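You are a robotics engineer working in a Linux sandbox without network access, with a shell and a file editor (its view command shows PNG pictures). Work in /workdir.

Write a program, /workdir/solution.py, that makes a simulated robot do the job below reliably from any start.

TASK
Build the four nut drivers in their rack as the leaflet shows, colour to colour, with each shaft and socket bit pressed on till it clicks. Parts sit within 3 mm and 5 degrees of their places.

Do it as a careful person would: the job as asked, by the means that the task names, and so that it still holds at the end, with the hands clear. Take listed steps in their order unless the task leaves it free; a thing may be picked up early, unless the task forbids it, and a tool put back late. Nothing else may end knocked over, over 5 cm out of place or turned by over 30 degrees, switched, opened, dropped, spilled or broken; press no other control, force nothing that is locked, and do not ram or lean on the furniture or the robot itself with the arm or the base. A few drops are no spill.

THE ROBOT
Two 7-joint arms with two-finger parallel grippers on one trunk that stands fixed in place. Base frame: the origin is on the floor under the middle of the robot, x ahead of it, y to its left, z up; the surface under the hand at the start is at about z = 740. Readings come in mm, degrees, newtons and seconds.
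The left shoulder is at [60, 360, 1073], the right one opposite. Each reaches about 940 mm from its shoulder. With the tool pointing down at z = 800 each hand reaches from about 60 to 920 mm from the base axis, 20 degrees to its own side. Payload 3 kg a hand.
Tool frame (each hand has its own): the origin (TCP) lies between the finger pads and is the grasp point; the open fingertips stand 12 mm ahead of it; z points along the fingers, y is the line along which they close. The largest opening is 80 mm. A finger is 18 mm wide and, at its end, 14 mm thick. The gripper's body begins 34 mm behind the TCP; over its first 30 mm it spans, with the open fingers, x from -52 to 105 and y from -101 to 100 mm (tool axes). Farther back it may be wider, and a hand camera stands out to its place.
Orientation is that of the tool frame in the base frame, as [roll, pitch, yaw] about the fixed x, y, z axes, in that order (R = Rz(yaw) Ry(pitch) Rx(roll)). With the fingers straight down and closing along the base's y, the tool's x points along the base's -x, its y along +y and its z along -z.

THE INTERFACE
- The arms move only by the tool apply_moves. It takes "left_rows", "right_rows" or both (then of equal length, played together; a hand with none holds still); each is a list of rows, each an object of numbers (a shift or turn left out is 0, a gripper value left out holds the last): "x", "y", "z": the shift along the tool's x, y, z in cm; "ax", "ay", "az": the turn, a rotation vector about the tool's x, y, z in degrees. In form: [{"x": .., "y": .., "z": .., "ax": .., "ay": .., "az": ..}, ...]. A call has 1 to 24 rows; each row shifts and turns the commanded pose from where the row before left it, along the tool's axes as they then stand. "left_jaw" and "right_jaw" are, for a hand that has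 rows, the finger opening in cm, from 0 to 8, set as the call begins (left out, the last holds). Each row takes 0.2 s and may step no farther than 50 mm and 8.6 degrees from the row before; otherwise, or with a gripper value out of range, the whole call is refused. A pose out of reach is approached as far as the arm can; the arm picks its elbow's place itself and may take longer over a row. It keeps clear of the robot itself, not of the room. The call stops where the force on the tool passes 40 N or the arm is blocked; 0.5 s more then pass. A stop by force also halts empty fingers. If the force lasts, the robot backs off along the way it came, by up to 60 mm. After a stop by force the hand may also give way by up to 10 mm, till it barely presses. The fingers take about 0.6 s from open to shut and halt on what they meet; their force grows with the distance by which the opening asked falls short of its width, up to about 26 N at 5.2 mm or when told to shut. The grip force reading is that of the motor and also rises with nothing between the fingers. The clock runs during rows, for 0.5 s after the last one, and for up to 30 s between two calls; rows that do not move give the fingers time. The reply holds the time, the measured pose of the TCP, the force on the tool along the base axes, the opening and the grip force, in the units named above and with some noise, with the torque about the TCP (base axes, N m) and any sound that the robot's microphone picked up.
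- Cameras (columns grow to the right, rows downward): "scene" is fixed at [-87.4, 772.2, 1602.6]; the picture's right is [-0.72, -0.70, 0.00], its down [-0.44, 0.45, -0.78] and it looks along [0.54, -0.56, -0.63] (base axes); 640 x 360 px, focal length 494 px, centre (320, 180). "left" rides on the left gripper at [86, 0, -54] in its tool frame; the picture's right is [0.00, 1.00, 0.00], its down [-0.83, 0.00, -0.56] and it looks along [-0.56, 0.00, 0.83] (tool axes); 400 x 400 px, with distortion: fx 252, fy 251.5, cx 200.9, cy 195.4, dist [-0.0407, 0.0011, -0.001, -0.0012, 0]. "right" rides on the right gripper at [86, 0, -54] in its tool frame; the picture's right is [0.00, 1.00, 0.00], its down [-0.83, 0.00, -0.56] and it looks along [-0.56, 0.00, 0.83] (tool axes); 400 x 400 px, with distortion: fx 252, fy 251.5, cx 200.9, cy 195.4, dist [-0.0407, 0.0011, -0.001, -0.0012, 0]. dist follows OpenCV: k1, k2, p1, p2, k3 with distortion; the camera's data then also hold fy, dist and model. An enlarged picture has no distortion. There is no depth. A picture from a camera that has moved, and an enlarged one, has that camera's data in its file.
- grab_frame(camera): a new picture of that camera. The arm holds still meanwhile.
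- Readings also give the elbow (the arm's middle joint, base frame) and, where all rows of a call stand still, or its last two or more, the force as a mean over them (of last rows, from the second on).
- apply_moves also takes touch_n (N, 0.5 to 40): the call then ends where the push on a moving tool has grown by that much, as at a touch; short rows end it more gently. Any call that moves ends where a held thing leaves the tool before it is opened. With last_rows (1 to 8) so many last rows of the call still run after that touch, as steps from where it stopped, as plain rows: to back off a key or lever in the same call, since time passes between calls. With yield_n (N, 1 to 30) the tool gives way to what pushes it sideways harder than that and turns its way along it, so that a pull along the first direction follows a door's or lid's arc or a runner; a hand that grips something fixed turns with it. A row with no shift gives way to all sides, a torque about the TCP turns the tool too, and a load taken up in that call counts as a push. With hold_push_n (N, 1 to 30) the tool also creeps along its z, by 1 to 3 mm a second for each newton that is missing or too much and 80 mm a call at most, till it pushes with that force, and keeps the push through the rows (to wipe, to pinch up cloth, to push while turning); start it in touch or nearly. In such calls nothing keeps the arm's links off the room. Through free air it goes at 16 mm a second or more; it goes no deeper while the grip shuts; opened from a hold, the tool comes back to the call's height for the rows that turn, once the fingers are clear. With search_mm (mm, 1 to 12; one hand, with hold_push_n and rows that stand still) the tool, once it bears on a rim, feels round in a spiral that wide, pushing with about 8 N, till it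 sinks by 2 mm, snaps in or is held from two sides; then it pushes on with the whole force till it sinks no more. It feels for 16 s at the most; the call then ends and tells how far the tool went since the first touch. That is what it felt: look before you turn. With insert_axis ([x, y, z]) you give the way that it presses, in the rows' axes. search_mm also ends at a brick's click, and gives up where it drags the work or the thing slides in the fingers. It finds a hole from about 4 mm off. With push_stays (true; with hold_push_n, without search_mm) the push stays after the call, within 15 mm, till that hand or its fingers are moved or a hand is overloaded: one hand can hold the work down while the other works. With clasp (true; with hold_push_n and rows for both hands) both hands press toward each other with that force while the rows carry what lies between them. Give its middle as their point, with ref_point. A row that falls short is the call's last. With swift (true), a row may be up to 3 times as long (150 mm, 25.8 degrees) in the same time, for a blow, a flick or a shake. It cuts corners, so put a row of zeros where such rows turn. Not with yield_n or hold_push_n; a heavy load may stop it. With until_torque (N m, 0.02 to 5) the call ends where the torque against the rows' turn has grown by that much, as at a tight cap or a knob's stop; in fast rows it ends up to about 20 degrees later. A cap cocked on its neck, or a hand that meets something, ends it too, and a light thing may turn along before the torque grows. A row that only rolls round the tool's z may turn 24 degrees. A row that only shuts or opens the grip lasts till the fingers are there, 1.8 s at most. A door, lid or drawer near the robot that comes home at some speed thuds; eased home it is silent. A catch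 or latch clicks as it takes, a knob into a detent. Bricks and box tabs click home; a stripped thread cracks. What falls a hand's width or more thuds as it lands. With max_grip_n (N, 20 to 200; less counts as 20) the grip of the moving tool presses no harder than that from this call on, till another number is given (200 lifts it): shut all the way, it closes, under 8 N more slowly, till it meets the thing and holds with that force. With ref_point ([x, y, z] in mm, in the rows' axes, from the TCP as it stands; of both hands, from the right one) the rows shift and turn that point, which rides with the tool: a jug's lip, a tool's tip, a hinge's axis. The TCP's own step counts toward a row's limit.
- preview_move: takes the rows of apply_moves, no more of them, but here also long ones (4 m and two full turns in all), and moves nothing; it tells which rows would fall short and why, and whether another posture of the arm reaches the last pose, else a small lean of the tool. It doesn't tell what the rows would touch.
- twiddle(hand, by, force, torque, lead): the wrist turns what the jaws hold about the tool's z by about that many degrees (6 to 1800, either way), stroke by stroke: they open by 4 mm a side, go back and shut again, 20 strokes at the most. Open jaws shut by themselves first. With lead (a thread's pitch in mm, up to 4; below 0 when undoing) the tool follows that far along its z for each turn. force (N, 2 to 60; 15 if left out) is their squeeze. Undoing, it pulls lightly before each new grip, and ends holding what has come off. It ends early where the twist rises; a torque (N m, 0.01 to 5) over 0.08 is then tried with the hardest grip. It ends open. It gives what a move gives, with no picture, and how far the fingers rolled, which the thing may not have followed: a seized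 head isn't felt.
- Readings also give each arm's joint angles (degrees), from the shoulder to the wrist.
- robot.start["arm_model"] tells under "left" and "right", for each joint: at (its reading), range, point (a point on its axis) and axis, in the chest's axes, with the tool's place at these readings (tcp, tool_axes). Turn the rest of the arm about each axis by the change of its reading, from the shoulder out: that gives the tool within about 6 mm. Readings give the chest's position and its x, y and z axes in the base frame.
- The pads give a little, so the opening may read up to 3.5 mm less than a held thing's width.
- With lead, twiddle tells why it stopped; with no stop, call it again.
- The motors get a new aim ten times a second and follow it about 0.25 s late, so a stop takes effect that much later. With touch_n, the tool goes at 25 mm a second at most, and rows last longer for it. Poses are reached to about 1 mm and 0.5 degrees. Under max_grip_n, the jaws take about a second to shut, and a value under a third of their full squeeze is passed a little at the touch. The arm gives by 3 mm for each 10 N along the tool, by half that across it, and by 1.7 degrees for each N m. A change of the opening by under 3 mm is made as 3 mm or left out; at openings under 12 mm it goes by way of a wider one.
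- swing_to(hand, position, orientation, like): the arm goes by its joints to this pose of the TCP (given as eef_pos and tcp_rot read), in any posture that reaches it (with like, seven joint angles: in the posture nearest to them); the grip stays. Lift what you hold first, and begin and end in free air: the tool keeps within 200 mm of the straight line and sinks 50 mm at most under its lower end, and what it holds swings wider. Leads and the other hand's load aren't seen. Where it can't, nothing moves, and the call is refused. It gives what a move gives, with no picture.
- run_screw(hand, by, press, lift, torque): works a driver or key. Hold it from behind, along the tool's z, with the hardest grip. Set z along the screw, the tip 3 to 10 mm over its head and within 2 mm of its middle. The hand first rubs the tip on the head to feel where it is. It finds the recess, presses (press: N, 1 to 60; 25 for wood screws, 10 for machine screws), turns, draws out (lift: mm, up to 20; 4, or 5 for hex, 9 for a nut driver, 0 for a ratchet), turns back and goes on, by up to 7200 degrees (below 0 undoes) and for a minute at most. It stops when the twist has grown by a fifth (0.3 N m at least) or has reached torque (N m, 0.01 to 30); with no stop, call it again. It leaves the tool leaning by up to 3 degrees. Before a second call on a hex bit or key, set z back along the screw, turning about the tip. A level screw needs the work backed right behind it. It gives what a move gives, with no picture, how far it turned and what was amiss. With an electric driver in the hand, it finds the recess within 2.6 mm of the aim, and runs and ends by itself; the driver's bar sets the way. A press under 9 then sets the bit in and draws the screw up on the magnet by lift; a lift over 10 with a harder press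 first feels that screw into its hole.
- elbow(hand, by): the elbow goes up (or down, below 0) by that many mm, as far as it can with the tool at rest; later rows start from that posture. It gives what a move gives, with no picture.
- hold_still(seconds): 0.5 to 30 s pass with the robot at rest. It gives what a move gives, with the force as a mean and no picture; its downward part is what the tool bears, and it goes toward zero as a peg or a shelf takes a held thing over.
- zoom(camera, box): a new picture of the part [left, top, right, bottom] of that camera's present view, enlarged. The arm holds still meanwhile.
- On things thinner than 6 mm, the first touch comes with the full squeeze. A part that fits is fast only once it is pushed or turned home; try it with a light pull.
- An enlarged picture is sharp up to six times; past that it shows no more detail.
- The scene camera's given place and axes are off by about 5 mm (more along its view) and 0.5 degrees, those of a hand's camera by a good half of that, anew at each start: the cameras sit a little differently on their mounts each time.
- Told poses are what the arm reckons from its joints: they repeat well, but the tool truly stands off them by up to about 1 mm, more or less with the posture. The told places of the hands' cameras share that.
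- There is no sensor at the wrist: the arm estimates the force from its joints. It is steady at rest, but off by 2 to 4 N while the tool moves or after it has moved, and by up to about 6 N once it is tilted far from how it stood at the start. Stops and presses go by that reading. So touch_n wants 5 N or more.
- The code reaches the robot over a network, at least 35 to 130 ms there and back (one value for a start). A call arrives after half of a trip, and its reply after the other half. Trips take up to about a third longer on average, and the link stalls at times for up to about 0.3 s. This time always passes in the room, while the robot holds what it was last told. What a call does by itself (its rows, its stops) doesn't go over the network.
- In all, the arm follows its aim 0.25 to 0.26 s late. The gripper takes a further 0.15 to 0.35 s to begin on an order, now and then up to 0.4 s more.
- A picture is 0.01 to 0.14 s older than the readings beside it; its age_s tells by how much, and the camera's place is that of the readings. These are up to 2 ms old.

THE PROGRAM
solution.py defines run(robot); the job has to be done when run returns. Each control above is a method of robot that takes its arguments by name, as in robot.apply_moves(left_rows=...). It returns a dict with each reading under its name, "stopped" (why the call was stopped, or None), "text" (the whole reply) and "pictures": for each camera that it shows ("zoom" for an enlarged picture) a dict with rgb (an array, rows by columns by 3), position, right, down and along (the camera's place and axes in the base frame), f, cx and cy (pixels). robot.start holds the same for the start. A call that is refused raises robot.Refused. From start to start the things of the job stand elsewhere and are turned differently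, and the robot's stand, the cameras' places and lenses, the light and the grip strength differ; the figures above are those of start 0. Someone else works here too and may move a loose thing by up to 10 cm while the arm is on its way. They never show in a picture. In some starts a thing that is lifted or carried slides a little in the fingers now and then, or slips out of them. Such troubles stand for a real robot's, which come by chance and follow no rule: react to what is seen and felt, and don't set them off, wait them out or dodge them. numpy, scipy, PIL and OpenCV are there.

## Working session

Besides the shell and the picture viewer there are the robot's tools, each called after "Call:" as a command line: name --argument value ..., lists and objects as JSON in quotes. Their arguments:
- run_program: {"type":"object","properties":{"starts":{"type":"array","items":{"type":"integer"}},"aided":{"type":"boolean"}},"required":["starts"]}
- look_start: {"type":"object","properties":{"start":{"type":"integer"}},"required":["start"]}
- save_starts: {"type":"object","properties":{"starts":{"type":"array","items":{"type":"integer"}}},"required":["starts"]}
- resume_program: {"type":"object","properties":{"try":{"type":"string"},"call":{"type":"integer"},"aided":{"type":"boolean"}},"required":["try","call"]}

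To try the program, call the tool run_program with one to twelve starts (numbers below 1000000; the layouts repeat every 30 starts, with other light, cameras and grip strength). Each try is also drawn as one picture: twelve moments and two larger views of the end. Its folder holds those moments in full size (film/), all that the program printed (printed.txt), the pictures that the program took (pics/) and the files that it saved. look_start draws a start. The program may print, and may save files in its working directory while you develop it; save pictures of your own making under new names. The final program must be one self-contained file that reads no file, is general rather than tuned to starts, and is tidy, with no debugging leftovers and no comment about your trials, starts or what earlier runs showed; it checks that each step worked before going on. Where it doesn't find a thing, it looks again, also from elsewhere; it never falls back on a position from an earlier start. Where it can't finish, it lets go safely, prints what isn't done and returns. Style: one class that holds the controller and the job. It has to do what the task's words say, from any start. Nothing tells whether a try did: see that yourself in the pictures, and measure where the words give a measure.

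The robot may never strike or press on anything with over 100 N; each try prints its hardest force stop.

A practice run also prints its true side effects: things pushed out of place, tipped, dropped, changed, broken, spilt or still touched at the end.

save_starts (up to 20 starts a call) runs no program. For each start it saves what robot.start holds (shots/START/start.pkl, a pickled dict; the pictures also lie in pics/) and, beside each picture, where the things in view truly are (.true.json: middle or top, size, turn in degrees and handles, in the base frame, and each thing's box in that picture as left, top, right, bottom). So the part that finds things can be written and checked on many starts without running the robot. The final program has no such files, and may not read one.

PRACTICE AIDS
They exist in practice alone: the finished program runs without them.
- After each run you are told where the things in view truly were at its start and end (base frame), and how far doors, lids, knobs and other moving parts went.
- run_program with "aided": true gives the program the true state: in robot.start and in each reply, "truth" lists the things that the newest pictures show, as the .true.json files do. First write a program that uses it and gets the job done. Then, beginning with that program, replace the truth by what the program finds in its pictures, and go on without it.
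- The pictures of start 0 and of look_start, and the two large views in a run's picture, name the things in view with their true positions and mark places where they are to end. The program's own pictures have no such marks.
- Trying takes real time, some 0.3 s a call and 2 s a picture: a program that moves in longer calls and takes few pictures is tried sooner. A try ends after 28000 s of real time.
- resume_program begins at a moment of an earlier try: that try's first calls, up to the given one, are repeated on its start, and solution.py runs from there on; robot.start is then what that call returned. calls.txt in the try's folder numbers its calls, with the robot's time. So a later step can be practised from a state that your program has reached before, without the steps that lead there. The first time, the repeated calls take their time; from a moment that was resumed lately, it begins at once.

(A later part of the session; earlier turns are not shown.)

Call:
run_program --starts '[210,214,215,216,217,218,219,220,222,229,234,237]' --aided true

```text
start 210: the program ran to its end; ended at 1025 s after 692 calls; force stops 0; side effects: none; picture: runs/039_start210/film.png
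truly, at the start (base frame, mm): red driver handle middle [630.0, -245.0, 762.0], turned -90.0 degrees; yellow driver handle middle [630.0, 240.0, 762.0], turned -90.0 degrees; green driver handle middle [630.0, -180.0, 762.0], turned -90.0 degrees; blue driver handle middle [630.0, 305.0, 762.0], turned -90.0 degrees; red driver shaft middle [520.0, 190.0, 800.0], turned -90.0 degrees; red socket bit middle [504.0, -227.0, 755.0], turned 94.0 degrees; yellow driver shaft middle [520.0, 90.0, 800.0], turned -90.0 degrees; yellow socket bit middle [592.0, -312.0, 747.0], turned 107.0 degrees; green driver shaft middle [520.0, 240.0, 800.0], turned -90.0 degrees; green socket bit middle [695.0, -311.0, 748.0], turned 158.0 degrees; blue driver shaft middle [520.0, 140.0, 800.0], turned -90.0 degrees; blue socket bit middle [505.0, 42.0, 758.0], turned -104.0 degrees; driver rack middle [645.0, 30.0, 772.0], turned -90.0 degrees; driver board middle [600.0, 30.0, 762.0], turned -90.0 degrees; nut driver leaflet middle [902.0, 92.0, 873.0], turned -93.0 degrees; yellow t-shirt middle [873.0, -421.0, 772.0], its own corners (two of the hem, then the upper outer ends) [[794.0, -425.0, 741.0], [866.0, -417.0, 741.0], [922.0, -519.0, 741.0], [818.0, -344.0, 741.0]], the middle of its top edge [957.0, -443.0, 745.0], 20% lying open
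truly, at the end (base frame, mm): red driver handle middle [646.0, 126.0, 808.0], turned 156.0 degrees; yellow driver handle middle [646.0, 62.0, 808.0], turned 62.0 degrees; green driver handle middle [646.0, -3.0, 808.0], turned -38.0 degrees; blue driver handle middle [646.0, -66.0, 808.0], turned 64.0 degrees; red socket bit middle [646.0, 126.0, 923.0], turned -50.0 degrees; yellow driver shaft middle [646.0, 62.0, 870.0], turned -63.0 degrees; yellow socket bit middle [646.0, 62.0, 923.0], turned -56.0 degrees; green driver shaft middle [646.0, -3.0, 870.0], turned -11.0 degrees; green socket bit middle [646.0, -3.0, 923.0], turned 174.0 degrees; blue driver shaft middle [646.0, -66.0, 870.0], turned -39.0 degrees; blue socket bit middle [646.0, -66.0, 923.0], turned 148.0 degrees
All four nut drivers are built in their rack.
 t 1025.2 cpu 95.579476109

start 214: the program ran to its end; ended at 1126 s after 699 calls; force stops 0; side effects: none; picture: runs/039_start214/film.png
truly, at the start (base frame, mm): red driver handle middle [480.0, -245.0, 762.0], turned -90.0 degrees; yellow driver handle middle [480.0, 240.0, 762.0], turned -90.0 degrees; green driver handle middle [480.0, -180.0, 762.0], turned -90.0 degrees; blue driver handle middle [480.0, 305.0, 762.0], turned -90.0 degrees; red driver shaft middle [370.0, 190.0, 800.0], turned -90.0 degrees; red socket bit middle [540.0, 198.0, 755.0], turned 5.0 degrees; yellow driver shaft middle [370.0, 90.0, 800.0], turned -90.0 degrees; yellow socket bit middle [347.0, -249.0, 756.0], turned 13.0 degrees; green driver shaft middle [370.0, 240.0, 800.0], turned -90.0 degrees; green socket bit middle [373.0, -212.0, 757.0], turned 68.0 degrees; blue driver shaft middle [370.0, 140.0, 800.0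], turned -90.0 degrees; blue socket bit middle [373.0, 54.0, 758.0], turned 168.0 degrees; nut driver leaflet middle [758.0, 90.0, 873.0], turned -75.0 degrees; driver rack middle [495.0, 30.0, 772.0], turned -90.0 degrees; driver board middle [450.0, 30.0, 762.0], turned -90.0 degrees; yellow t-shirt middle [723.0, -421.0, 772.0], its own corners (two of the hem, then the upper outer ends) [[644.0, -425.0, 741.0], [716.0, -417.0, 741.0], [772.0, -519.0, 741.0], [668.0, -344.0, 741.0]], the middle of its top edge [807.0, -443.0, 745.0], 20% lying open
truly, at the end (base frame, mm): red driver handle middle [495.0, 126.0, 808.0], turned 167.0 degrees; yellow driver handle middle [495.0, 62.0, 808.0], turned 62.0 degrees; green driver handle middle [494.0, -3.0, 808.0], turned 132.0 degrees; blue driver handle middle [495.0, -67.0, 808.0], turned 62.0 degrees; red driver shaft middle [495.0, 126.0, 870.0], turned -125.0 degrees; red socket bit middle [495.0, 126.0, 923.0], turned -31.0 degrees; yellow driver shaft middle [495.0, 62.0, 870.0], turned 78.0 degrees; yellow socket bit middle [495.0, 62.0, 923.0], turned -5.0 degrees; green driver shaft middle [494.0, -3.0, 870.0], turned -153.0 degrees; green socket bit middle [494.0, -2.0, 923.0], turned 35.0 degrees; blue driver shaft middle [495.0, -67.0, 870.0], turned -41.0 degrees; blue socket bit middle [495.0, -67.0, 923.0], turned 57.0 degrees; new gear middle [590.0, -700.0, 767.0], turned -90.0 degrees
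All four nut drivers are built in their rack.
 t 1125.6 cpu 108.846780026

start 215: the program ran to its end; ended at 907 s after 611 calls; force stops 0; side effects: none; picture: runs/039_start215/film.png
truly, at the start (base frame, mm): red driver handle middle [580.0, -395.0, 762.0], turned -90.0 degrees; yellow driver handle middle [580.0, 90.0, 762.0], turned -90.0 degrees; green driver handle middle [580.0, -330.0, 762.0], turned -90.0 degrees; blue driver handle middle [580.0, 155.0, 762.0], turned -90.0 degrees; red driver shaft middle [470.0, 40.0, 800.0], turned -90.0 degrees; red socket bit middle [394.0, -172.0, 746.0], turned -147.0 degrees; yellow driver shaft middle [470.0, -60.0, 800.0], turned -90.0 degrees; yellow socket bit middle [495.0, -447.0, 751.0], turned -90.0 degrees; green driver shaft middle [470.0, 90.0, 800.0], turned -90.0 degrees; green socket bit middle [436.0, -194.0, 757.0], turned 92.0 degrees; blue driver shaft middle [470.0, -10.0, 800.0], turned -90.0 degrees; blue socket bit middle [447.0, -350.0, 758.0], turned 23.0 degrees; driver rack middle [595.0, -120.0, 772.0], turned -90.0 degrees; driver board middle [550.0, -120.0, 762.0], turned -90.0 degrees; nut driver leaflet middle [850.0, -6.0, 873.0], turned -71.0 degrees
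truly, at the end (base frame, mm): red driver handle middle [596.0, -25.0, 808.0], turned 168.0 degrees; yellow driver handle middle [596.0, -88.0, 808.0], turned -110.0 degrees; green driver handle middle [596.0, -152.0, 808.0], turned -40.0 degrees; blue driver handle middle [595.0, -216.0, 808.0], turned -113.0 degrees; red driver shaft middle [596.0, -25.0, 870.0], turned -40.0 degrees; red socket bit middle [596.0, -24.0, 923.0], turned -123.0 degrees; yellow driver shaft middle [596.0, -88.0, 870.0], turned -149.0 degrees; yellow socket bit middle [596.0, -88.0, 923.0], turned 129.0 degrees; green driver shaft middle [596.0, -152.0, 870.0], turned -64.0 degrees; green socket bit middle [596.0, -152.0, 923.0], turned -146.0 degrees; blue driver shaft middle [595.0, -216.0, 870.0], turned -34.0 degrees; blue socket bit middle [595.0, -216.0, 923.0], turned 62.0 degrees
All four nut drivers are built in their rack.
 t 906.8 cpu 78.785677714

start 216: the program ran to its end; ended at 1021 s after 675 calls; force stops 0; side effects: none; picture: runs/039_start216/film.png
truly, at the start (base frame, mm): red driver handle middle [530.0, -295.0, 762.0], turned -90.0 degrees; yellow driver handle middle [530.0, 190.0, 762.0], turned -90.0 degrees; green driver handle middle [530.0, -230.0, 762.0], turned -90.0 degrees; blue driver handle middle [530.0, 255.0, 762.0], turned -90.0 degrees; red driver shaft middle [420.0, 140.0, 800.0], turned -90.0 degrees; red socket bit middle [618.0, 96.0, 755.0], turned -74.0 degrees; yellow driver shaft middle [420.0, 40.0, 800.0], turned -90.0 degrees; yellow socket bit middle [555.0, -347.0, 751.0], turned -88.0 degrees; green driver shaft middle [420.0, 190.0, 800.0], turned -90.0 degrees; green socket bit middle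 [365.0, 117.0, 748.0], turned 159.0 degrees; blue driver shaft middle [420.0, 90.0, 800.0], turned -90.0 degrees; blue socket bit middle [453.0, -99.0, 758.0], turned -104.0 degrees; driver rack middle [545.0, -20.0, 772.0], turned -90.0 degrees; nut driver leaflet middle [811.0, -21.0, 873.0], turned -92.0 degrees; driver board middle [500.0, -20.0, 762.0], turned -90.0 degrees; yellow t-shirt middle [773.0, -470.0, 772.0], its own corners (two of the hem, then the upper outer ends) [[694.0, -475.0, 741.0], [766.0, -466.0, 741.0], [822.0, -569.0, 741.0], [719.0, -394.0, 741.0]], the middle of its top edge [857.0, -493.0, 745.0], 20% lying open
truly, at the end (base frame, mm): red driver handle middle [546.0, 76.0, 808.0], turned -29.0 degrees; yellow driver handle middle [546.0, 12.0, 808.0], turned -115.0 degrees; green driver handle middle [545.0, -52.0, 808.0], turned -32.0 degrees; blue driver handle middle [545.0, -116.0, 808.0], turned -117.0 degrees; red driver shaft middle [546.0, 76.0, 870.0], turned 77.0 degrees; red socket bit middle [546.0, 76.0, 923.0], turned -98.0 degrees; yellow driver shaft middle [546.0, 12.0, 870.0], turned -59.0 degrees; yellow socket bit middle [546.0, 12.0, 923.0], turned -54.0 degrees; green driver shaft middle [545.0, -52.0, 870.0], turned 97.0 degrees; green socket bit middle [545.0, -52.0, 923.0], turned -164.0 degrees; blue driver shaft middle [545.0, -116.0, 870.0], turned -130.0 degrees; blue socket bit middle [545.0, -116.0, 923.0], turned -124.0 degrees; new gear middle [640.0, -750.0, 767.0], turned -90.0 degrees
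All four nut drivers are built in their rack.
 t 1020.8 cpu 113.903328754

start 217: the program ran to its end; ended at 919 s after 603 calls; force stops 0; side effects: none; picture: runs/039_start217/film.png
truly, at the start (base frame, mm): red driver handle middle [530.0, -245.0, 762.0], turned -90.0 degrees; yellow driver handle middle [530.0, 240.0, 762.0], turned -90.0 degrees; green driver handle middle [530.0, -180.0, 762.0], turned -90.0 degrees; blue driver handle middle [530.0, 305.0, 762.0], turned -90.0 degrees; red driver shaft middle [420.0, 190.0, 800.0], turned -90.0 degrees; red socket bit middle [390.0, -136.0, 755.0], turned -4.0 degrees; yellow driver shaft middle [420.0, 90.0, 800.0], turned -90.0 degrees; yellow socket bit middle [335.0, 114.0, 747.0], turned 144.0 degrees; green driver shaft middle [420.0, 240.0, 800.0], turned -90.0 degrees; green socket bit middle [684.0, -246.0, 748.0], turned -9.0 degrees; blue driver shaft middle [420.0, 140.0, 800.0], turned -90.0 degrees; blue socket bit middle [539.0, -304.0, 749.0], turned -53.0 degrees; nut driver leaflet middle [795.0, 164.0, 873.0], turned -72.0 degrees; driver rack middle [545.0, 30.0, 772.0], turned -90.0 degrees; driver board middle [500.0, 30.0, 762.0], turned -90.0 degrees; yellow t-shirt middle [773.0, -421.0, 772.0], its own corners (two of the hem, then the upper outer ends) [[694.0, -425.0, 741.0], [766.0, -417.0, 741.0], [822.0, -519.0, 741.0], [718.0, -344.0, 741.0]], the middle of its top edge [857.0, -443.0, 745.0], 20% lying open
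truly, at the end (base frame, mm): red driver handle middle [546.0, 126.0, 808.0], turned 150.0 degrees; yellow driver handle middle [544.0, 62.0, 808.0], turned -114.0 degrees; green driver handle middle [545.0, -2.0, 808.0], turned 151.0 degrees; blue driver handle middle [545.0, -67.0, 808.0], turned -117.0 degrees; red driver shaft middle [546.0, 126.0, 870.0], turned 76.0 degrees; red socket bit middle [546.0, 126.0, 923.0], turned 172.0 degrees; yellow driver shaft middle [544.0, 62.0, 870.0], turned -65.0 degrees; yellow socket bit middle [544.0, 62.0, 923.0], turned 33.0 degrees; green driver shaft middle [545.0, -2.0, 870.0], turned -104.0 degrees; green socket bit middle [545.0, -2.0, 923.0], turned -14.0 degrees; blue driver shaft middle [545.0, -67.0, 870.0], turned -43.0 degrees; blue socket bit middle [545.0, -67.0, 923.0], turned 146.0 degrees; new gear middle [640.0, -700.0, 767.0], turned -90.0 degrees
All four nut drivers are built in their rack.
 t 918.8 cpu 92.816117063

start 218: the program ran to its end; ended at 1306 s after 842 calls; force stops 0; side effects: none; picture: runs/039_start218/film.png
truly, at the start (base frame, mm): red driver handle middle [480.0, -345.0, 762.0], turned -90.0 degrees; yellow driver handle middle [480.0, 140.0, 762.0], turned -90.0 degrees; green driver handle middle [480.0, -280.0, 762.0], turned -90.0 degrees; blue driver handle middle [480.0, 205.0, 762.0], turned -90.0 degrees; red driver shaft middle [370.0, 90.0, 800.0], turned -90.0 degrees; red socket bit middle [417.0, -96.0, 755.0], turned -71.0 degrees; yellow driver shaft middle [370.0, -10.0, 800.0], turned -90.0 degrees; yellow socket bit middle [557.0, -297.0, 756.0], turned -155.0 degrees; green driver shaft middle [370.0, 140.0, 800.0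], turned -90.0 degrees; green socket bit middle [376.0, -201.0, 757.0], turned -24.0 degrees; blue driver shaft middle [370.0, 40.0, 800.0], turned -90.0 degrees; blue socket bit middle [275.0, -202.0, 749.0], turned -30.0 degrees; nut driver leaflet middle [696.0, 26.0, 873.0], turned -91.0 degrees; driver rack middle [495.0, -70.0, 772.0], turned -90.0 degrees; driver board middle [450.0, -70.0, 762.0], turned -90.0 degrees; yellow t-shirt middle [723.0, -520.0, 772.0], its own corners (two of the hem, then the upper outer ends) [[644.0, -525.0, 741.0], [716.0, -516.0, 741.0], [772.0, -619.0, 741.0], [669.0, -444.0, 741.0]], the middle of its top edge [807.0, -543.0, 745.0], 20% lying open
truly, at the end (base frame, mm): red driver handle middle [496.0, 26.0, 808.0], turned -160.0 degrees; yellow driver handle middle [495.0, -39.0, 808.0], turned -102.0 degrees; green driver handle middle [496.0, -101.0, 808.0], turned 140.0 degrees; blue driver handle middle [496.0, -166.0, 808.0], turned 150.0 degrees; red driver shaft middle [496.0, 26.0, 870.0], turned -168.0 degrees; red socket bit middle [496.0, 26.0, 923.0], turned -161.0 degrees; yellow driver shaft middle [495.0, -39.0, 870.0], turned -106.0 degrees; yellow socket bit middle [495.0, -39.0, 923.0], turned 80.0 degrees; green driver shaft middle [496.0, -101.0, 870.0], turned 59.0 degrees; green socket bit middle [496.0, -101.0, 923.0], turned -117.0 degrees; blue driver shaft middle [496.0, -166.0, 870.0], turned -134.0 degrees; blue socket bit middle [496.0, -166.0, 923.0], turned 143.0 degrees; new gear middle [590.0, -800.0, 767.0], turned -90.0 degrees; yellow t-shirt middle [723.0, -520.0, 772.0], its own corners (two of the hem, then the upper outer ends) [[644.0, -525.0, 741.0], [716.0, -516.0, 741.0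], [772.0, -619.0, 741.0], [669.0, -444.0, 741.0]], the middle of its top edge [807.0, -543.0, 745.0], 20% lying open
All four nut drivers are built in their rack.
 t 1306.2 cpu 185.55314193

start 219: the program ran to its end; ended at 963 s after 647 calls; force stops 0; side effects: none; picture: runs/039_start219/film.png
truly, at the start (base frame, mm): red driver handle middle [630.0, -395.0, 762.0], turned -90.0 degrees; yellow driver handle middle [630.0, 90.0, 762.0], turned -90.0 degrees; green driver handle middle [630.0, -330.0, 762.0], turned -90.0 degrees; blue driver handle middle [630.0, 155.0, 762.0], turned -90.0 degrees; red driver shaft middle [520.0, 40.0, 800.0], turned -90.0 degrees; red socket bit middle [581.0, -232.0, 755.0], turned -136.0 degrees; yellow driver shaft middle [520.0, -60.0, 800.0], turned -90.0 degrees; yellow socket bit middle [711.0, -386.0, 756.0], turned 127.0 degrees; green driver shaft middle [520.0, 90.0, 800.0], turned -90.0 degrees; green socket bit middle [452.0, -2.0, 748.0], turned 137.0 degrees; blue driver shaft middle [520.0, -10.0, 800.0], turned -90.0 degrees; blue socket bit middle [775.0, -408.0, 749.0], turned -163.0 degrees; driver rack middle [645.0, -120.0, 772.0], turned -90.0 degrees; driver board middle [600.0, -120.0, 762.0], turned -90.0 degrees; nut driver leaflet middle [905.0, -108.0, 873.0], turned -100.0 degrees
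truly, at the end (base frame, mm): red driver handle middle [645.0, -25.0, 808.0], turned -13.0 degrees; yellow driver handle middle [645.0, -88.0, 808.0], turned 79.0 degrees; green driver handle middle [645.0, -152.0, 808.0], turned -39.0 degrees; blue driver handle middle [645.0, -216.0, 808.0], turned -114.0 degrees; red driver shaft middle [645.0, -25.0, 870.0], turned -32.0 degrees; red socket bit middle [645.0, -25.0, 923.0], turned -25.0 degrees; yellow driver shaft middle [645.0, -88.0, 870.0], turned -132.0 degrees; yellow socket bit middle [645.0, -88.0, 923.0], turned -48.0 degrees; green driver shaft middle [645.0, -152.0, 870.0], turned -67.0 degrees; green socket bit middle [645.0, -152.0, 923.0], turned 121.0 degrees; blue driver shaft middle [645.0, -216.0, 870.0], turned -32.0 degrees; blue socket bit middle [645.0, -216.0, 923.0], turned 149.0 degrees
All four nut drivers are built in their rack.
 t 963.3 cpu 113.00401868

start 220: the program ran to its end; ended at 1028 s after 719 calls; force stops 0; side effects: none; picture: runs/039_start220/film.png
truly, at the start (base frame, mm): red driver handle middle [580.0, -295.0, 762.0], turned -90.0 degrees; yellow driver handle middle [580.0, 190.0, 762.0], turned -90.0 degrees; green driver handle middle [580.0, -230.0, 762.0], turned -90.0 degrees; blue driver handle middle [580.0, 255.0, 762.0], turned -90.0 degrees; red driver shaft middle [470.0, 140.0, 800.0], turned -90.0 degrees; red socket bit middle [419.0, -34.0, 751.0], turned 179.0 degrees; yellow driver shaft middle [470.0, 40.0, 800.0], turned -90.0 degrees; yellow socket bit middle [659.0, -160.0, 756.0], turned 14.0 degrees; green driver shaft middle [470.0, 190.0, 800.0], turned -90.0 degrees; green socket bit middle [489.0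, -219.0, 757.0], turned 88.0 degrees; blue driver shaft middle [470.0, 90.0, 800.0], turned -90.0 degrees; blue socket bit middle [468.0, -252.0, 758.0], turned 32.0 degrees; driver rack middle [595.0, -20.0, 772.0], turned -90.0 degrees; driver board middle [550.0, -20.0, 762.0], turned -90.0 degrees; nut driver leaflet middle [842.0, 76.0, 873.0], turned -79.0 degrees
truly, at the end (base frame, mm): red driver handle middle [595.0, 77.0, 808.0], turned 152.0 degrees; yellow driver handle middle [595.0, 11.0, 808.0], turned -104.0 degrees; green driver handle middle [595.0, -52.0, 808.0], turned 142.0 degrees; blue driver handle middle [595.0, -116.0, 808.0], turned -118.0 degrees; red driver shaft middle [595.0, 77.0, 870.0], turned -63.0 degrees; red socket bit middle [595.0, 77.0, 923.0], turned -53.0 degrees; yellow driver shaft middle [595.0, 11.0, 870.0], turned -27.0 degrees; yellow socket bit middle [595.0, 11.0, 923.0], turned -26.0 degrees; green driver shaft middle [595.0, -52.0, 870.0], turned -62.0 degrees; green socket bit middle [595.0, -52.0, 923.0], turned 119.0 degrees; blue driver shaft middle [595.0, -116.0, 870.0], turned -128.0 degrees; blue socket bit middle [595.0, -116.0, 923.0], turned 59.0 degrees
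All four nut drivers are built in their rack.
 t 1028.1 cpu 84.445648239

start 222: the program ran to its end; ended at 1009 s after 692 calls; force stops 0; side effects: none; picture: runs/039_start222/film.png
truly, at the start (base frame, mm): red driver handle middle [630.0, -295.0, 762.0], turned -90.0 degrees; yellow driver handle middle [630.0, 190.0, 762.0], turned -90.0 degrees; green driver handle middle [630.0, -230.0, 762.0], turned -90.0 degrees; blue driver handle middle [630.0, 255.0, 762.0], turned -90.0 degrees; red driver shaft middle [520.0, 140.0, 800.0], turned -90.0 degrees; red socket bit middle [715.0, -5.0, 755.0], turned 103.0 degrees; yellow driver shaft middle [520.0, 40.0, 800.0], turned -90.0 degrees; yellow socket bit middle [550.0, -179.0, 756.0], turned 152.0 degrees; green driver shaft middle [520.0, 190.0, 800.0], turned -90.0 degrees; green socket bit middle [533.0, -136.0, 757.0], turned -58.0 degrees; blue driver shaft middle [520.0, 90.0, 800.0], turned -90.0 degrees; blue socket bit middle [547.0, -100.0, 758.0], turned 55.0 degrees; driver rack middle [645.0, -20.0, 772.0], turned -90.0 degrees; driver board middle [600.0, -20.0, 762.0], turned -90.0 degrees; nut driver leaflet middle [911.0, 28.0, 873.0], turned -78.0 degrees
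truly, at the end (base frame, mm): red driver handle middle [645.0, 76.0, 808.0], turned 155.0 degrees; yellow driver handle middle [645.0, 12.0, 808.0], turned -92.0 degrees; green driver handle middle [645.0, -52.0, 808.0], turned -36.0 degrees; blue driver handle middle [646.0, -116.0, 808.0], turned 95.0 degrees; red driver shaft middle [645.0, 76.0, 870.0], turned -59.0 degrees; red socket bit middle [645.0, 76.0, 923.0], turned -57.0 degrees; yellow driver shaft middle [645.0, 12.0, 870.0], turned 4.0 degrees; yellow socket bit middle [645.0, 12.0, 923.0], turned -78.0 degrees; green driver shaft middle [645.0, -52.0, 870.0], turned -60.0 degrees; green socket bit middle [645.0, -52.0, 923.0], turned -60.0 degrees; blue driver shaft middle [646.0, -116.0, 870.0], turned -29.0 degrees; blue socket bit middle [646.0, -116.0, 923.0], turned -26.0 degrees
All four nut drivers are built in their rack.
 t 1009.2 cpu 119.212360798

start 229: the program ran to its end; ended at 2075 s after 1316 calls; force stops 1, the hardest at 40 N; side effects: nd tip1 on the floor; picture: runs/039_start229/film.png
truly, at the start (base frame, mm): red driver handle middle [530.0, -395.0, 762.0], turned -90.0 degrees; yellow driver handle middle [530.0, 90.0, 762.0], turned -90.0 degrees; green driver handle middle [530.0, -330.0, 762.0], turned -90.0 degrees; blue driver handle middle [530.0, 155.0, 762.0], turned -90.0 degrees; red driver shaft middle [420.0, 40.0, 800.0], turned -90.0 degrees; red socket bit middle [418.0, -91.0, 755.0], turned 161.0 degrees; yellow driver shaft middle [420.0, -60.0, 800.0], turned -90.0 degrees; yellow socket bit middle [371.0, -242.0, 752.0], turned -168.0 degrees; green driver shaft middle [420.0, 90.0, 800.0], turned -90.0 degrees;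 green socket bit middle [614.0, 37.0, 757.0], turned -164.0 degrees; blue driver shaft middle [420.0, -10.0, 800.0], turned -90.0 degrees; blue socket bit middle [612.0, -100.0, 758.0], turned 143.0 degrees; driver rack middle [545.0, -120.0, 772.0], turned -90.0 degrees; driver board middle [500.0, -120.0, 762.0], turned -90.0 degrees; nut driver leaflet middle [820.0, -92.0, 873.0], turned -86.0 degrees
truly, at the end (base frame, mm): blue driver handle middle [545.0, -216.0, 808.0], turned -116.0 degrees; blue driver shaft middle [545.0, -216.0, 870.0], turned -38.0 degrees; blue socket bit middle [545.0, -216.0, 923.0], turned -120.0 degrees
truly, parts that move: door turns from 0 (shut) to 100 (open) degrees: 0 at the start, 0 to 0 on the way, 0 at the end
Not in place: the yellow bit.
yb:unseen t 2075.2 cpu 157.987898927

start 234: the program ran to its end; ended at 992 s after 675 calls; force stops 0; side effects: none; picture: runs/039_start234/film.png
truly, at the start (base frame, mm): red driver handle middle [480.0, -195.0, 762.0], turned -90.0 degrees; yellow driver handle middle [480.0, 290.0, 762.0], turned -90.0 degrees; green driver handle middle [480.0, -130.0, 762.0], turned -90.0 degrees; blue driver handle middle [480.0, 355.0, 762.0], turned -90.0 degrees; red driver shaft middle [370.0, 240.0, 800.0], turned -90.0 degrees; red socket bit middle [484.0, -243.0, 752.0], turned -89.0 degrees; yellow driver shaft middle [370.0, 140.0, 800.0], turned -90.0 degrees; yellow socket bit middle [566.0, -80.0, 756.0], turned 10.0 degrees; green driver shaft middle [370.0, 290.0, 800.0], turned -90.0 degrees; green socket bit middle [338.0, 280.0, 757.0], turned 55.0 degrees; blue driver shaft middle [370.0, 190.0, 800.0], turned -90.0 degrees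; blue socket bit middle [344.0, 81.0, 758.0], turned -72.0 degrees; nut driver leaflet middle [764.0, 115.0, 873.0], turned -90.0 degrees; driver rack middle [495.0, 80.0, 772.0], turned -90.0 degrees; driver board middle [450.0, 80.0, 762.0], turned -90.0 degrees; yellow t-shirt middle [723.0, -370.0, 772.0], its own corners (two of the hem, then the upper outer ends) [[644.0, -375.0, 741.0], [716.0, -366.0, 741.0], [772.0, -469.0, 741.0], [668.0, -294.0, 741.0]], the middle of its top edge [807.0, -393.0, 745.0], 20% lying open
truly, at the end (base frame, mm): red driver handle middle [495.0, 176.0, 808.0], turned -20.0 degrees; yellow driver handle middle [495.0, 113.0, 808.0], turned -116.0 degrees; green driver handle middle [496.0, 48.0, 808.0], turned -29.0 degrees; blue driver handle middle [495.0, -16.0, 808.0], turned -110.0 degrees; red driver shaft middle [495.0, 176.0, 870.0], turned -103.0 degrees; red socket bit middle [495.0, 176.0, 923.0], turned -96.0 degrees; yellow driver shaft middle [495.0, 113.0, 870.0], turned 80.0 degrees; yellow socket bit middle [495.0, 113.0, 923.0], turned -90.0 degrees; green driver shaft middle [496.0, 48.0, 870.0], turned -80.0 degrees; green socket bit middle [496.0, 48.0, 923.0], turned 18.0 degrees; blue driver shaft middle [495.0, -16.0, 870.0], turned -77.0 degrees; blue socket bit middle [495.0, -16.0, 923.0], turned -165.0 degrees; new gear middle [590.0, -650.0, 767.0], turned -90.0 degrees
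All four nut drivers are built in their rack.
 t 992.5 cpu 92.308254635

start 237: the program ran to its end; ended at 1148 s after 733 calls; force stops 0; side effects: none; picture: runs/039_start237/film.png
truly, at the start (base frame, mm): red driver handle middle [580.0, -295.0, 762.0], turned -90.0 degrees; yellow driver handle middle [580.0, 190.0, 762.0], turned -90.0 degrees; green driver handle middle [580.0, -230.0, 762.0], turned -90.0 degrees; blue driver handle middle [580.0, 255.0, 762.0], turned -90.0 degrees; red driver shaft middle [470.0, 140.0, 800.0], turned -90.0 degrees; red socket bit middle [455.0, -379.0, 746.0], turned -121.0 degrees; yellow socket bit middle [604.0, -379.0, 747.0], turned 106.0 degrees; green driver shaft middle [470.0, 190.0, 800.0], turned -90.0 degrees; green socket bit middle [683.0, -56.0, 748.0], turned 5.0 degrees; blue driver shaft middle [470.0, 90.0, 800.0], turned -90.0 degrees; blue socket bit middle [519.0, 59.0, 758.0], turned 101.0 degrees; driver rack middle [595.0, -20.0, 772.0], turned -90.0 degrees; driver board middle [550.0, -20.0, 762.0], turned -90.0 degrees
truly, at the end (base frame, mm): red driver handle middle [596.0, 76.0, 808.0], turned -30.0 degrees; yellow driver handle middle [596.0, 11.0, 808.0], turned -102.0 degrees; green driver handle middle [596.0, -52.0, 808.0], turned -36.0 degrees; blue driver handle middle [596.0, -116.0, 808.0], turned 122.0 degrees; red socket bit middle [596.0, 76.0, 923.0], turned 173.0 degrees; yellow driver shaft middle [596.0, 11.0, 870.0], turned -30.0 degrees; yellow socket bit middle [596.0, 11.0, 923.0], turned 153.0 degrees; green driver shaft middle [596.0, -52.0, 870.0], turned -60.0 degrees; green socket bit middle [596.0, -52.0, 923.0], turned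 127.0 degrees; blue driver shaft middle [596.0, -116.0, 870.0], turned -121.0 degrees; blue socket bit middle [596.0, -116.0, 923.0], turned -27.0 degrees
All four nut drivers are built in their rack.
 t 1147.5 cpu 149.881493706
```

```bash
cd /workdir; cp old/final_038.py solution.py; export OMP_NUM_THREADS=1; python sm.py 39 | cut -c1-260 | head -40; echo; python sm.py 39.229 0 900 "yellow bit|SETBACK|STOPPED|shove|meeting|swing" | cut -c1-230 | head -50
```

```text
== 039_start210 All four nut drivers are built in their rack.
 t 1025.2 cpu 95.579476109
#303 gs build it slipped out of the fingers; #329 gs put down; #525 gb put down
== 039_start214 All four nut drivers are built in their rack.
 t 1125.6 cpu 108.846780026
#160 gh build it slipped out of the fingers; #416 yb no way; #416 yb build the left hand has no clear way; #453 gb build it slipped out of the fingers; #524 rb put down; #544 rb build it slipped out of the fingers; #622 bb put down
== 039_start215 All four nut drivers are built in their rack.
 t 906.8 cpu 78.785677714
#394 yb build it slipped out of the fingers
== 039_start216 All four nut drivers are built in their rack.
 t 1020.8 cpu 113.903328754
#62 rb put down; #477 gb put down; #597 bb put down
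== 039_start217 All four nut drivers are built in their rack.
 t 918.8 cpu 92.816117063
#533 bb put down
== 039_start218 All four nut drivers are built in their rack.
 t 1306.2 cpu 185.55314193
#61 rb put down; #87 bh build it does not show between the fingers; #96 bh put down; #195 yh touched; #358 gs build it slipped out of the fingers; #367 gs build no hand gets at it+; #461 gs put down; #479 gs build it slipped out of the fingers; #503 gs put dow
== 039_start219 All four nut drivers are built in their rack.
 t 963.3 cpu 113.00401868
#498 rb put down; #568 bb put down
== 039_start220 All four nut drivers are built in their rack.
 t 1028.1 cpu 84.445648239
#520 bb build it is not where it was; #536 bb touched+; #539 bb build the fingers met something; #560 bb touched+; #563 bb build the fingers met something; #583 bb touched+; #586 bb build the fingers met something; #606 bb touched+; #609 bb build the fingers m
== 039_start222 All four nut drivers are built in their rack.
 t 1009.2 cpu 119.212360798
#58 rb put down; #469 gb put down; #594 bb put down
== 039_start229 Not in place: the yellow bit.
yb:unseen t 2075.2 cpu 157.987898927
#64 bb put down; #174 gh build it slipped out of the fingers; #264 rh touched+; #267 rh build the fingers met something; #284 rh touched; #451 yb build it is not where it was; #652 yb search it is nowhere to be seen; #728 yb identify there is no place to look 
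== 039_start234 All four nut drivers are built in their rack.
 t 992.5 cpu 92.308254635
#441 gb put down; #478 gb build it slipped out of the fingers; #584 bb build it slipped out of the fingers
== 039_start237 All four nut drivers are built in their rack.
 t 1147.5 cpu 149.881493706
#62 gb put down; #80 bh build it slipped out of the fingers; #88 bh shove; #130 bh build it does not show between the fingers; #138 bh put down; #585 rb put down; #658 bb put down

#29 v15 t36 strays: <yellow bit unseen None ax None m []> []
#29 v15 t36 strays: <yellow bit unseen None ax None m []> [[1.2 [681.8 -506.8 757.]] [0.6 [375.0 -243.3 757.]]]
#33 v17 t50 identify: <yellow bit [370.6 -239. 752.2] ax [-0.8 -0.4 -0.4] m [np.float64(0.7), np.float64(0.7)]> [[b 0.3] [s 0.3] [b 0.4] [b 0.7]] 0.4 TRUE [371.0, -242.0, 752.0] tilt 116 err [-1.5 2.3 -0.3]
#33 v17 t50 found: <yellow bit [370.6 -238.8 752.8] ax [-0.7 -0.4 -0.4] m [np.float64(0.8), np.float64(0.8)]> TRUE [371.0, -242.0, 752.0] tilt 116 err [-1.5 2.5 0.1]
#81 v27 t137 meeting: [([521.1 2.3 909.] [-180. 75. 110.])] -7.1
#127 v34 t206 meeting: [([571.1 2.1 909.] [180. 88. 90.])] -4.4
#174 v0 t269 STOPPED: apply_moves STOP1
#174 v42 t269 SETBACK: build it slipped out of the fingers
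#193 v46 t298 meeting: [([520.4 -297.7 909.] [-180. 75. -90.])] -5.2
#251 v54 t373 meeting: [([520.4 -297.7 884.] [-180. 75. -90.])] -6.6
#267 v56 t396 SETBACK: build the fingers met something
#272 v56 t404 meeting: [([520.4 -297.7 884.] [-180. 75. -90.])] -5.2
#445 v82 t642 plan: <yellow bit loose [370.6 -238.8 752.8] ax [-0.7 -0.4 -0.4] m []> right True -6.1 ([376.4 -234.5 762.3] [170.7 -16.5 27.6]) 25.7 1.3 [1.2 -0. 5.2] TRUE [370.0, -242.0, 751.0] tilt 116 err [-0.5 2.5 1.1]
#451 v83 t652 refit: <yellow bit loose [368.0 -238.7 752.8] ax [-0.7 -0.4 -0.4] m [np.float64(0.0)]> ([379.2 -234.0 757.7] [-179.7 -63.6 -151.]) TRUE [248.0, -281.0, 37.0] tilt 67 err [118.8 41.5 715.1]
#451 v83 t652 SETBACK: build it is not where it was
#454 v84 t657 strays: <yellow bit unseen [370.6 -238.8 752.8] ax [-0.7 -0.4 -0.4] m [np.float64(0.0)]> [[1.1 [531.8 -166.2 757.]] [0.2 [534.0 -129.8 757.]] [0.8 [779.3 -482.0 757.]]] TRUE [366.0, -362.0, 12.0] tilt 180 err [3.4 12
#464 v87 t671 identify: <yellow bit [521.5 -155.8 765.5] ax [-0.2 0.9 0.2] m [np.float64(0.3), np.float64(0.2)]> [[b 0.1] [b 0.1] [b 0.2] [b 0.2]] 0.0 TRUE [366.0, -362.0, 12.0] tilt 180 err [155.1 207.5 754.]
#464 v87 t671 unclear: <yellow bit [520.8 -156.4 766.5] ax [-0.1 0.9 0.1] m [np.float64(0.2), np.float64(0.4)]> TRUE [366.0, -362.0, 12.0] tilt 180 err [154.5 207.0 754.8]
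#470 v89 t678 identify: <yellow bit [792.3 -509.7 774.7] ax [0.9 0.3 0.1] m [np.float64(0.3), np.float64(0.1)]> [[b 0.2] [b 0.2] [b 0.2] [b 0.2]] -0.1 TRUE [366.0, -362.0, 12.0] tilt 180 err [427.7 -147.2 762.9]
#470 v89 t678 unclear: <yellow bit [792.0 -510.0 775.8] ax [-0.9 -0.2 -0.2] m [np.float64(0.2), np.float64(0.2)]> TRUE [366.0, -362.0, 12.0] tilt 180 err [424.6 -148.3 763.4]
#490 v95 t714 identify: <yellow bit [541.8 -155.3 802.7] ax [0.5 -0.8 -0.0] m [np.float64(0.6), None]> [[b 0.1] [b 0.1] [b 0.1] [b 0.6]] -0.2 TRUE [366.0, -362.0, 12.0] tilt 180 err [176.6 205.4 790.7]
#490 v95 t714 unclear: <yellow bit [541.8 -155.3 801.8] ax [-0.5 0.8 0.] m [None, None]> TRUE [366.0, -362.0, 12.0] tilt 180 err [175.0 207.9 789.8]
#493 v96 t721 identify: <yellow bit [540.3 -154.6 799.4] ax [-0.6 0.7 0.2] m [np.float64(0.2), None, np.float64(0.3)]> [[b 0.0] [b 0.0] [b 0.1] [b 0.2]] 0.4 TRUE [366.0, -362.0, 12.0] tilt 180 err [173.4 208.5 787.7]
#493 v96 t721 unclear: <yellow bit [540.4 -154.3 799.4] ax [-0.6 0.7 0.2] m [None, None, np.float64(0.3)]> TRUE [366.0, -362.0, 12.0] tilt 180 err [173.5 208.7 787.7]
#495 v97 t727 strays: <yellow bit unseen [370.6 -238.8 752.8] ax [-0.7 -0.4 -0.4] m [np.float64(0.0)]> [[1.4 [530.3 -150.1 757.]] [1.6 [529.6 -118. 757.]]] TRUE [366.0, -362.0, 12.0] tilt 180 err [3.4 122.5 740.1]
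#501 v99 t738 identify: <yellow bit [547.5 -156.5 792.0] ax [1. 0.0 -0.0] m [None, np.float64(0.2)]> [[b 0.0] [b 0.0] [b 0.1] [b 0.2]] -0.1 TRUE [366.0, -362.0, 12.0] tilt 180 err [183.0 205.5 780.0]
#501 v99 t738 unclear: <yellow bit [547.7 -156.5 791.7] ax [-1. -0.0 0.0] m [None, np.float64(0.2)]> TRUE [366.0, -362.0, 12.0] tilt 180 err [180.2 205.4 779.8]
#504 v100 t743 identify: <yellow bit [547.9 -155.4 804.6] ax [0.9 -0.2 0.0] m [None, np.float64(0.3), None]> [[b 0.2] [b 0.2] [b 0.3] [b 0.3]] 0.3 TRUE [366.0, -362.0, 12.0] tilt 180 err [183.4 206.2 792.7]
#504 v100 t743 unclear: <yellow bit [548.1 -154.7 801.8] ax [0.9 -0.1 -0.] m [None, np.float64(0.2), None]> TRUE [366.0, -362.0, 12.0] tilt 180 err [183.5 206.9 789.8]
#512 v102 t754 identify: <yellow bit [528.4 -136.2 766.7] ax [0.9 0.3 -0.0] m [np.float64(0.6), np.float64(0.0)]> [[b 0.1] [b 0.2] [b 0.2] [b 0.3]] 0.0 TRUE [366.0, -362.0, 12.0] tilt 180 err [163.8 226.3 754.7]
#512 v102 t754 unclear: <yellow bit [528.1 -136.4 766.3] ax [0.9 0.3 -0.0] m [np.float64(0.5), np.float64(0.0)]> TRUE [366.0, -362.0, 12.0] tilt 180 err [163.5 226.1 754.1]
#516 v103 t760 identify: <yellow bit [520.5 -144.8 770.0] ax [0.2 0.8 -0.4] m [np.float64(0.2), np.float64(0.0), np.float64(0.3)]> [[b 0.1] [b 0.1] [b 0.1] [b 0.2]] 0.0 TRUE [366.0, -362.0, 12.0] tilt 180 err [154.9 218.3 757.3]
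#516 v103 t760 unclear: <yellow bit [520.7 -145.3 769.5] ax [0.3 0.8 -0.4] m [np.float64(0.3), np.float64(0.0), np.float64(0.3)]> TRUE [366.0, -362.0, 12.0] tilt 180 err [155.1 217.9 756.7]
#518 v104 t763 strays: <yellow bit unseen [370.6 -238.8 752.8] ax [-0.7 -0.4 -0.4] m [np.float64(0.0)]> [[1.5 [587.7 -176.1 757.]] [0.3 [774.2 -475.5 757.]]] TRUE [366.0, -362.0, 12.0] tilt 180 err [3.4 122.5 740.1]
#524 v106 t771 identify: <yellow bit [795.1 -504.3 772.1] ax [-0.8 0.5 -0.0] m [np.float64(0.1), np.float64(0.4)]> [[b 0.1] [b 0.2] [b 0.2] [b 0.2]] 0.0 TRUE [366.0, -362.0, 12.0] tilt 180 err [427.8 -141.5 760.1]
#524 v106 t771 unclear: <yellow bit [794.8 -504.8 771.5] ax [-0.8 0.5 -0.0] m [np.float64(0.1), np.float64(0.4)]> TRUE [366.0, -362.0, 12.0] tilt 180 err [427.6 -142.0 759.5]
#534 v109 t792 identify: <yellow bit [538.6 -159.3 798.0] ax [-0.8 -0.5 -0.0] m [np.float64(0.0), np.float64(0.1)]> [[b 0.0] [b 0.0] [b 0.0] [b 0.1]] -0.5 TRUE [366.0, -362.0, 12.0] tilt 180 err [171.4 201.7 785.9]
#534 v109 t792 unclear: <yellow bit [538.3 -159.2 801.8] ax [0.8 0.5 0.] m [np.float64(0.0), np.float64(0.0)]> TRUE [366.0, -362.0, 12.0] tilt 180 err [173.6 203.6 789.8]
#538 v110 t799 identify: <yellow bit [545.7 -153.8 795.5] ax [0.7 -0.6 -0.0] m [None, None, np.float64(0.4)]> [[b 0.0] [b 0.1] [b 0.1] [b 0.4]] -0.5 TRUE [366.0, -362.0, 12.0] tilt 180 err [180.9 207.2 783.4]
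#538 v110 t799 unclear: <yellow bit [546.3 -154.1 794.6] ax [-0.7 0.6 0.0] m [None, None, np.float64(0.4)]> TRUE [366.0, -362.0, 12.0] tilt 180 err [179.1 208.8 782.8]
#541 v111 t805 strays: <yellow bit unseen [370.6 -238.8 752.8] ax [-0.7 -0.4 -0.4] m [np.float64(0.0)]> [] TRUE [366.0, -362.0, 12.0] tilt 180 err [3.4 122.5 740.1]
#543 v112 t808 strays: <yellow bit unseen [370.6 -238.8 752.8] ax [-0.7 -0.4 -0.4] m [np.float64(0.0)]> [[1.5 [666.2 -519.1 757.]]] TRUE [366.0, -362.0, 12.0] tilt 180 err [3.4 122.5 740.1]
#547 v114 t814 identify: <yellow bit [681.5 -519.3 742.5] ax [0.7 0.5 0.3] m [np.float64(0.3), np.float64(0.4)]> [[b 0.2] [b 0.2] [b 0.3] [b 0.3]] -0.0 TRUE [366.0, -362.0, 12.0] tilt 180 err [316.6 -156.4 731.0]
#547 v114 t814 unclear: <yellow bit [681.5 -519.0 743.1] ax [-0.7 -0.5 -0.4] m [np.float64(0.3), np.float64(0.4)]> TRUE [366.0, -362.0, 12.0] tilt 180 err [314.5 -157.8 730.5]
#549 v115 t822 identify: <yellow bit [682.6 -520.3 738.0] ax [0.7 0.7 0.1] m [np.float64(0.3), np.float64(0.2), np.float64(0.1)]> [[b 0.1] [b 0.1] [b 0.1] [b 0.2]] -0.0 TRUE [366.0, -362.0, 12.0] tilt 180 err [317.7 -157.3 726.2]
#549 v115 t822 unclear: <yellow bit [682.8 -520.1 737.6] ax [-0.7 -0.6 -0.1] m [np.float64(0.3), np.float64(0.1), np.float64(0.1)]> TRUE [366.0, -362.0, 12.0] tilt 180 err [315.7 -159.1 725.5]
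#553 v116 t831 strays: <yellow bit unseen [370.6 -238.8 752.8] ax [-0.7 -0.4 -0.4] m [np.float64(0.0)]> [] TRUE [366.0, -362.0, 12.0] tilt 180 err [3.4 122.5 740.1]
#555 v117 t837 strays: <yellow bit unseen [370.6 -238.8 752.8] ax [-0.7 -0.4 -0.4] m [np.float64(0.0)]> [[1.2 [495.4 -128.6 757.]]] TRUE [366.0, -362.0, 12.0] tilt 180 err [3.4 122.5 740.1]
#560 v119 t844 identify: <yellow bit [540.3 -155.3 798.9] ax [0.2 0.1 -0.9] m [np.float64(0.2), np.float64(0.1)]> [[b 0.0] [b 0.0] [b 0.1] [b 0.2]] 0.0 TRUE [366.0, -362.0, 12.0] tilt 180 err [174.7 206.8 785.4]
#560 v119 t844 unclear: <yellow bit [540.4 -154.9 799.0] ax [0.2 0.1 -0.9] m [None, np.float64(0.1)]> TRUE [366.0, -362.0, 12.0] tilt 180 err [174.8 207.2 785.5]
```

```bash
cd /workdir && cmp solution.py old/final_038.py && echo same && wc -l solution.py && ls runs | tail -15 && python sm.py 39.229 435 460
```

```text
same
1931 solution.py
038_start203
038_start206
038_start208
039_start210
039_start214
039_start215
039_start216
039_start217
039_start218
039_start219
039_start220
039_start222
039_start229
039_start234
039_start237
#436 v81 t629 compare: <blue shaft held [547.3 -215.9 911.9] ax [0. -0. 1.] m [np.float64(0.5), np.float64(0.7)]> <blue handle [545.7 -214.8 802.8] ax [0.0 0. 1.] m [np.float64(0.7), np.float64(0.7)]> [[-0.0 0.1 0.1] [-0.6 0.5 0.3]] TRUE [546.0, -217
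#436 v81 t629 grip: [-0.0 -0.9 63.1] [0.1 -0. 63.8] [0. 0. -1.] [-0.0 0.6 -0.2]
#439 v81 t636 touch 1.9: right [545.8 -213.6 886.8] [-179.9 0.0 -134.9] F [-0.9 -0.2 0.7] w 10.8 STOP17
#440 v81 t638 press -1.7: right [547.4 -212.9 883.2] [-179.7 0.4 -134.9] F [-1.0 -1.5 21.1] w 11.1 snap
#441 v81 t638 eased -1.5: right [546.4 -213.9 883.4] [-179.9 0.4 -134.9] F [2.4 -1.1 1.4] w 11.1 snap
#445 v82 t642 sits: <blue shaft [545.5 -216.4 868.] ax [0. 0. 1.] m [np.float64(0.9)]> [-0.7 -1.0 -1.] [0.9 0.1] TRUE [544.0, -216.0, 870.0] tilt 0 err [1.5 -0.4 -1.]
#445 v82 t642 plan: <yellow bit loose [370.6 -238.8 752.8] ax [-0.7 -0.4 -0.4] m []> right True -6.1 ([376.4 -234.5 762.3] [170.7 -16.5 27.6]) 25.7 1.3 [1.2 -0. 5.2] TRUE [370.0, -242.0, 751.0] tilt 116 err [-0.5 2.5 1.1]
#451 v83 t652 refit: <yellow bit loose [368.0 -238.7 752.8] ax [-0.7 -0.4 -0.4] m [np.float64(0.0)]> ([379.2 -234.0 757.7] [-179.7 -63.6 -151.]) TRUE [248.0, -281.0, 37.0] tilt 67 err [118.8 41.5 715.1]
#451 v83 t652 SETBACK: build it is not where it was
#454 v84 t657 strays: <yellow bit unseen [370.6 -238.8 752.8] ax [-0.7 -0.4 -0.4] m [np.float64(0.0)]> [[1.1 [531.8 -166.2 757.]] [0.2 [534.0 -129.8 757.]] [0.8 [779.3 -482.0 757.]]] TRUE [366.0, -362.0, 12.0] tilt 180 err [3.4 122.5 740.1]
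```

```bash
cd /workdir && python sm.py 39.229 560 1400 "STOPPED|SETBACK" | head -40; sed -n 440,456p runs/039_start229/calls.txt | cut -c1-400
```

```text
#652 v157 t1013 SETBACK: search it is nowhere to be seen
#728 v184 t1154 SETBACK: identify there is no place to look from
#734 v187 t1161 SETBACK: identify there is no place to look from
#739 v189 t1169 SETBACK: identify there is no place to look from
#808 v213 t1286 SETBACK: identify there is no place to look from
#889 v241 t1442 SETBACK: identify there is no place to look from
#932 v260 t1502 SETBACK: search it is nowhere to be seen
#1008 v286 t1644 SETBACK: identify there is no place to look from
#1097 v323 t1798 SETBACK: search it is nowhere to be seen
440 637.6 s apply_moves
441 638.4 s apply_moves
442 639.6 s apply_moves
443 640.6 s apply_moves
444 641.5 s apply_moves
445 641.6 s zoom
446 645.4 s swing_to
447 646.7 s apply_moves
448 649.8 s swing_to
449 651.0 s apply_moves
450 652.0 s apply_moves
451 652.1 s zoom
452 656.0 s swing_to
453 657.4 s apply_moves
454 657.4 s grab_frame
455 659.5 s swing_to
456 659.5 s zoom
```

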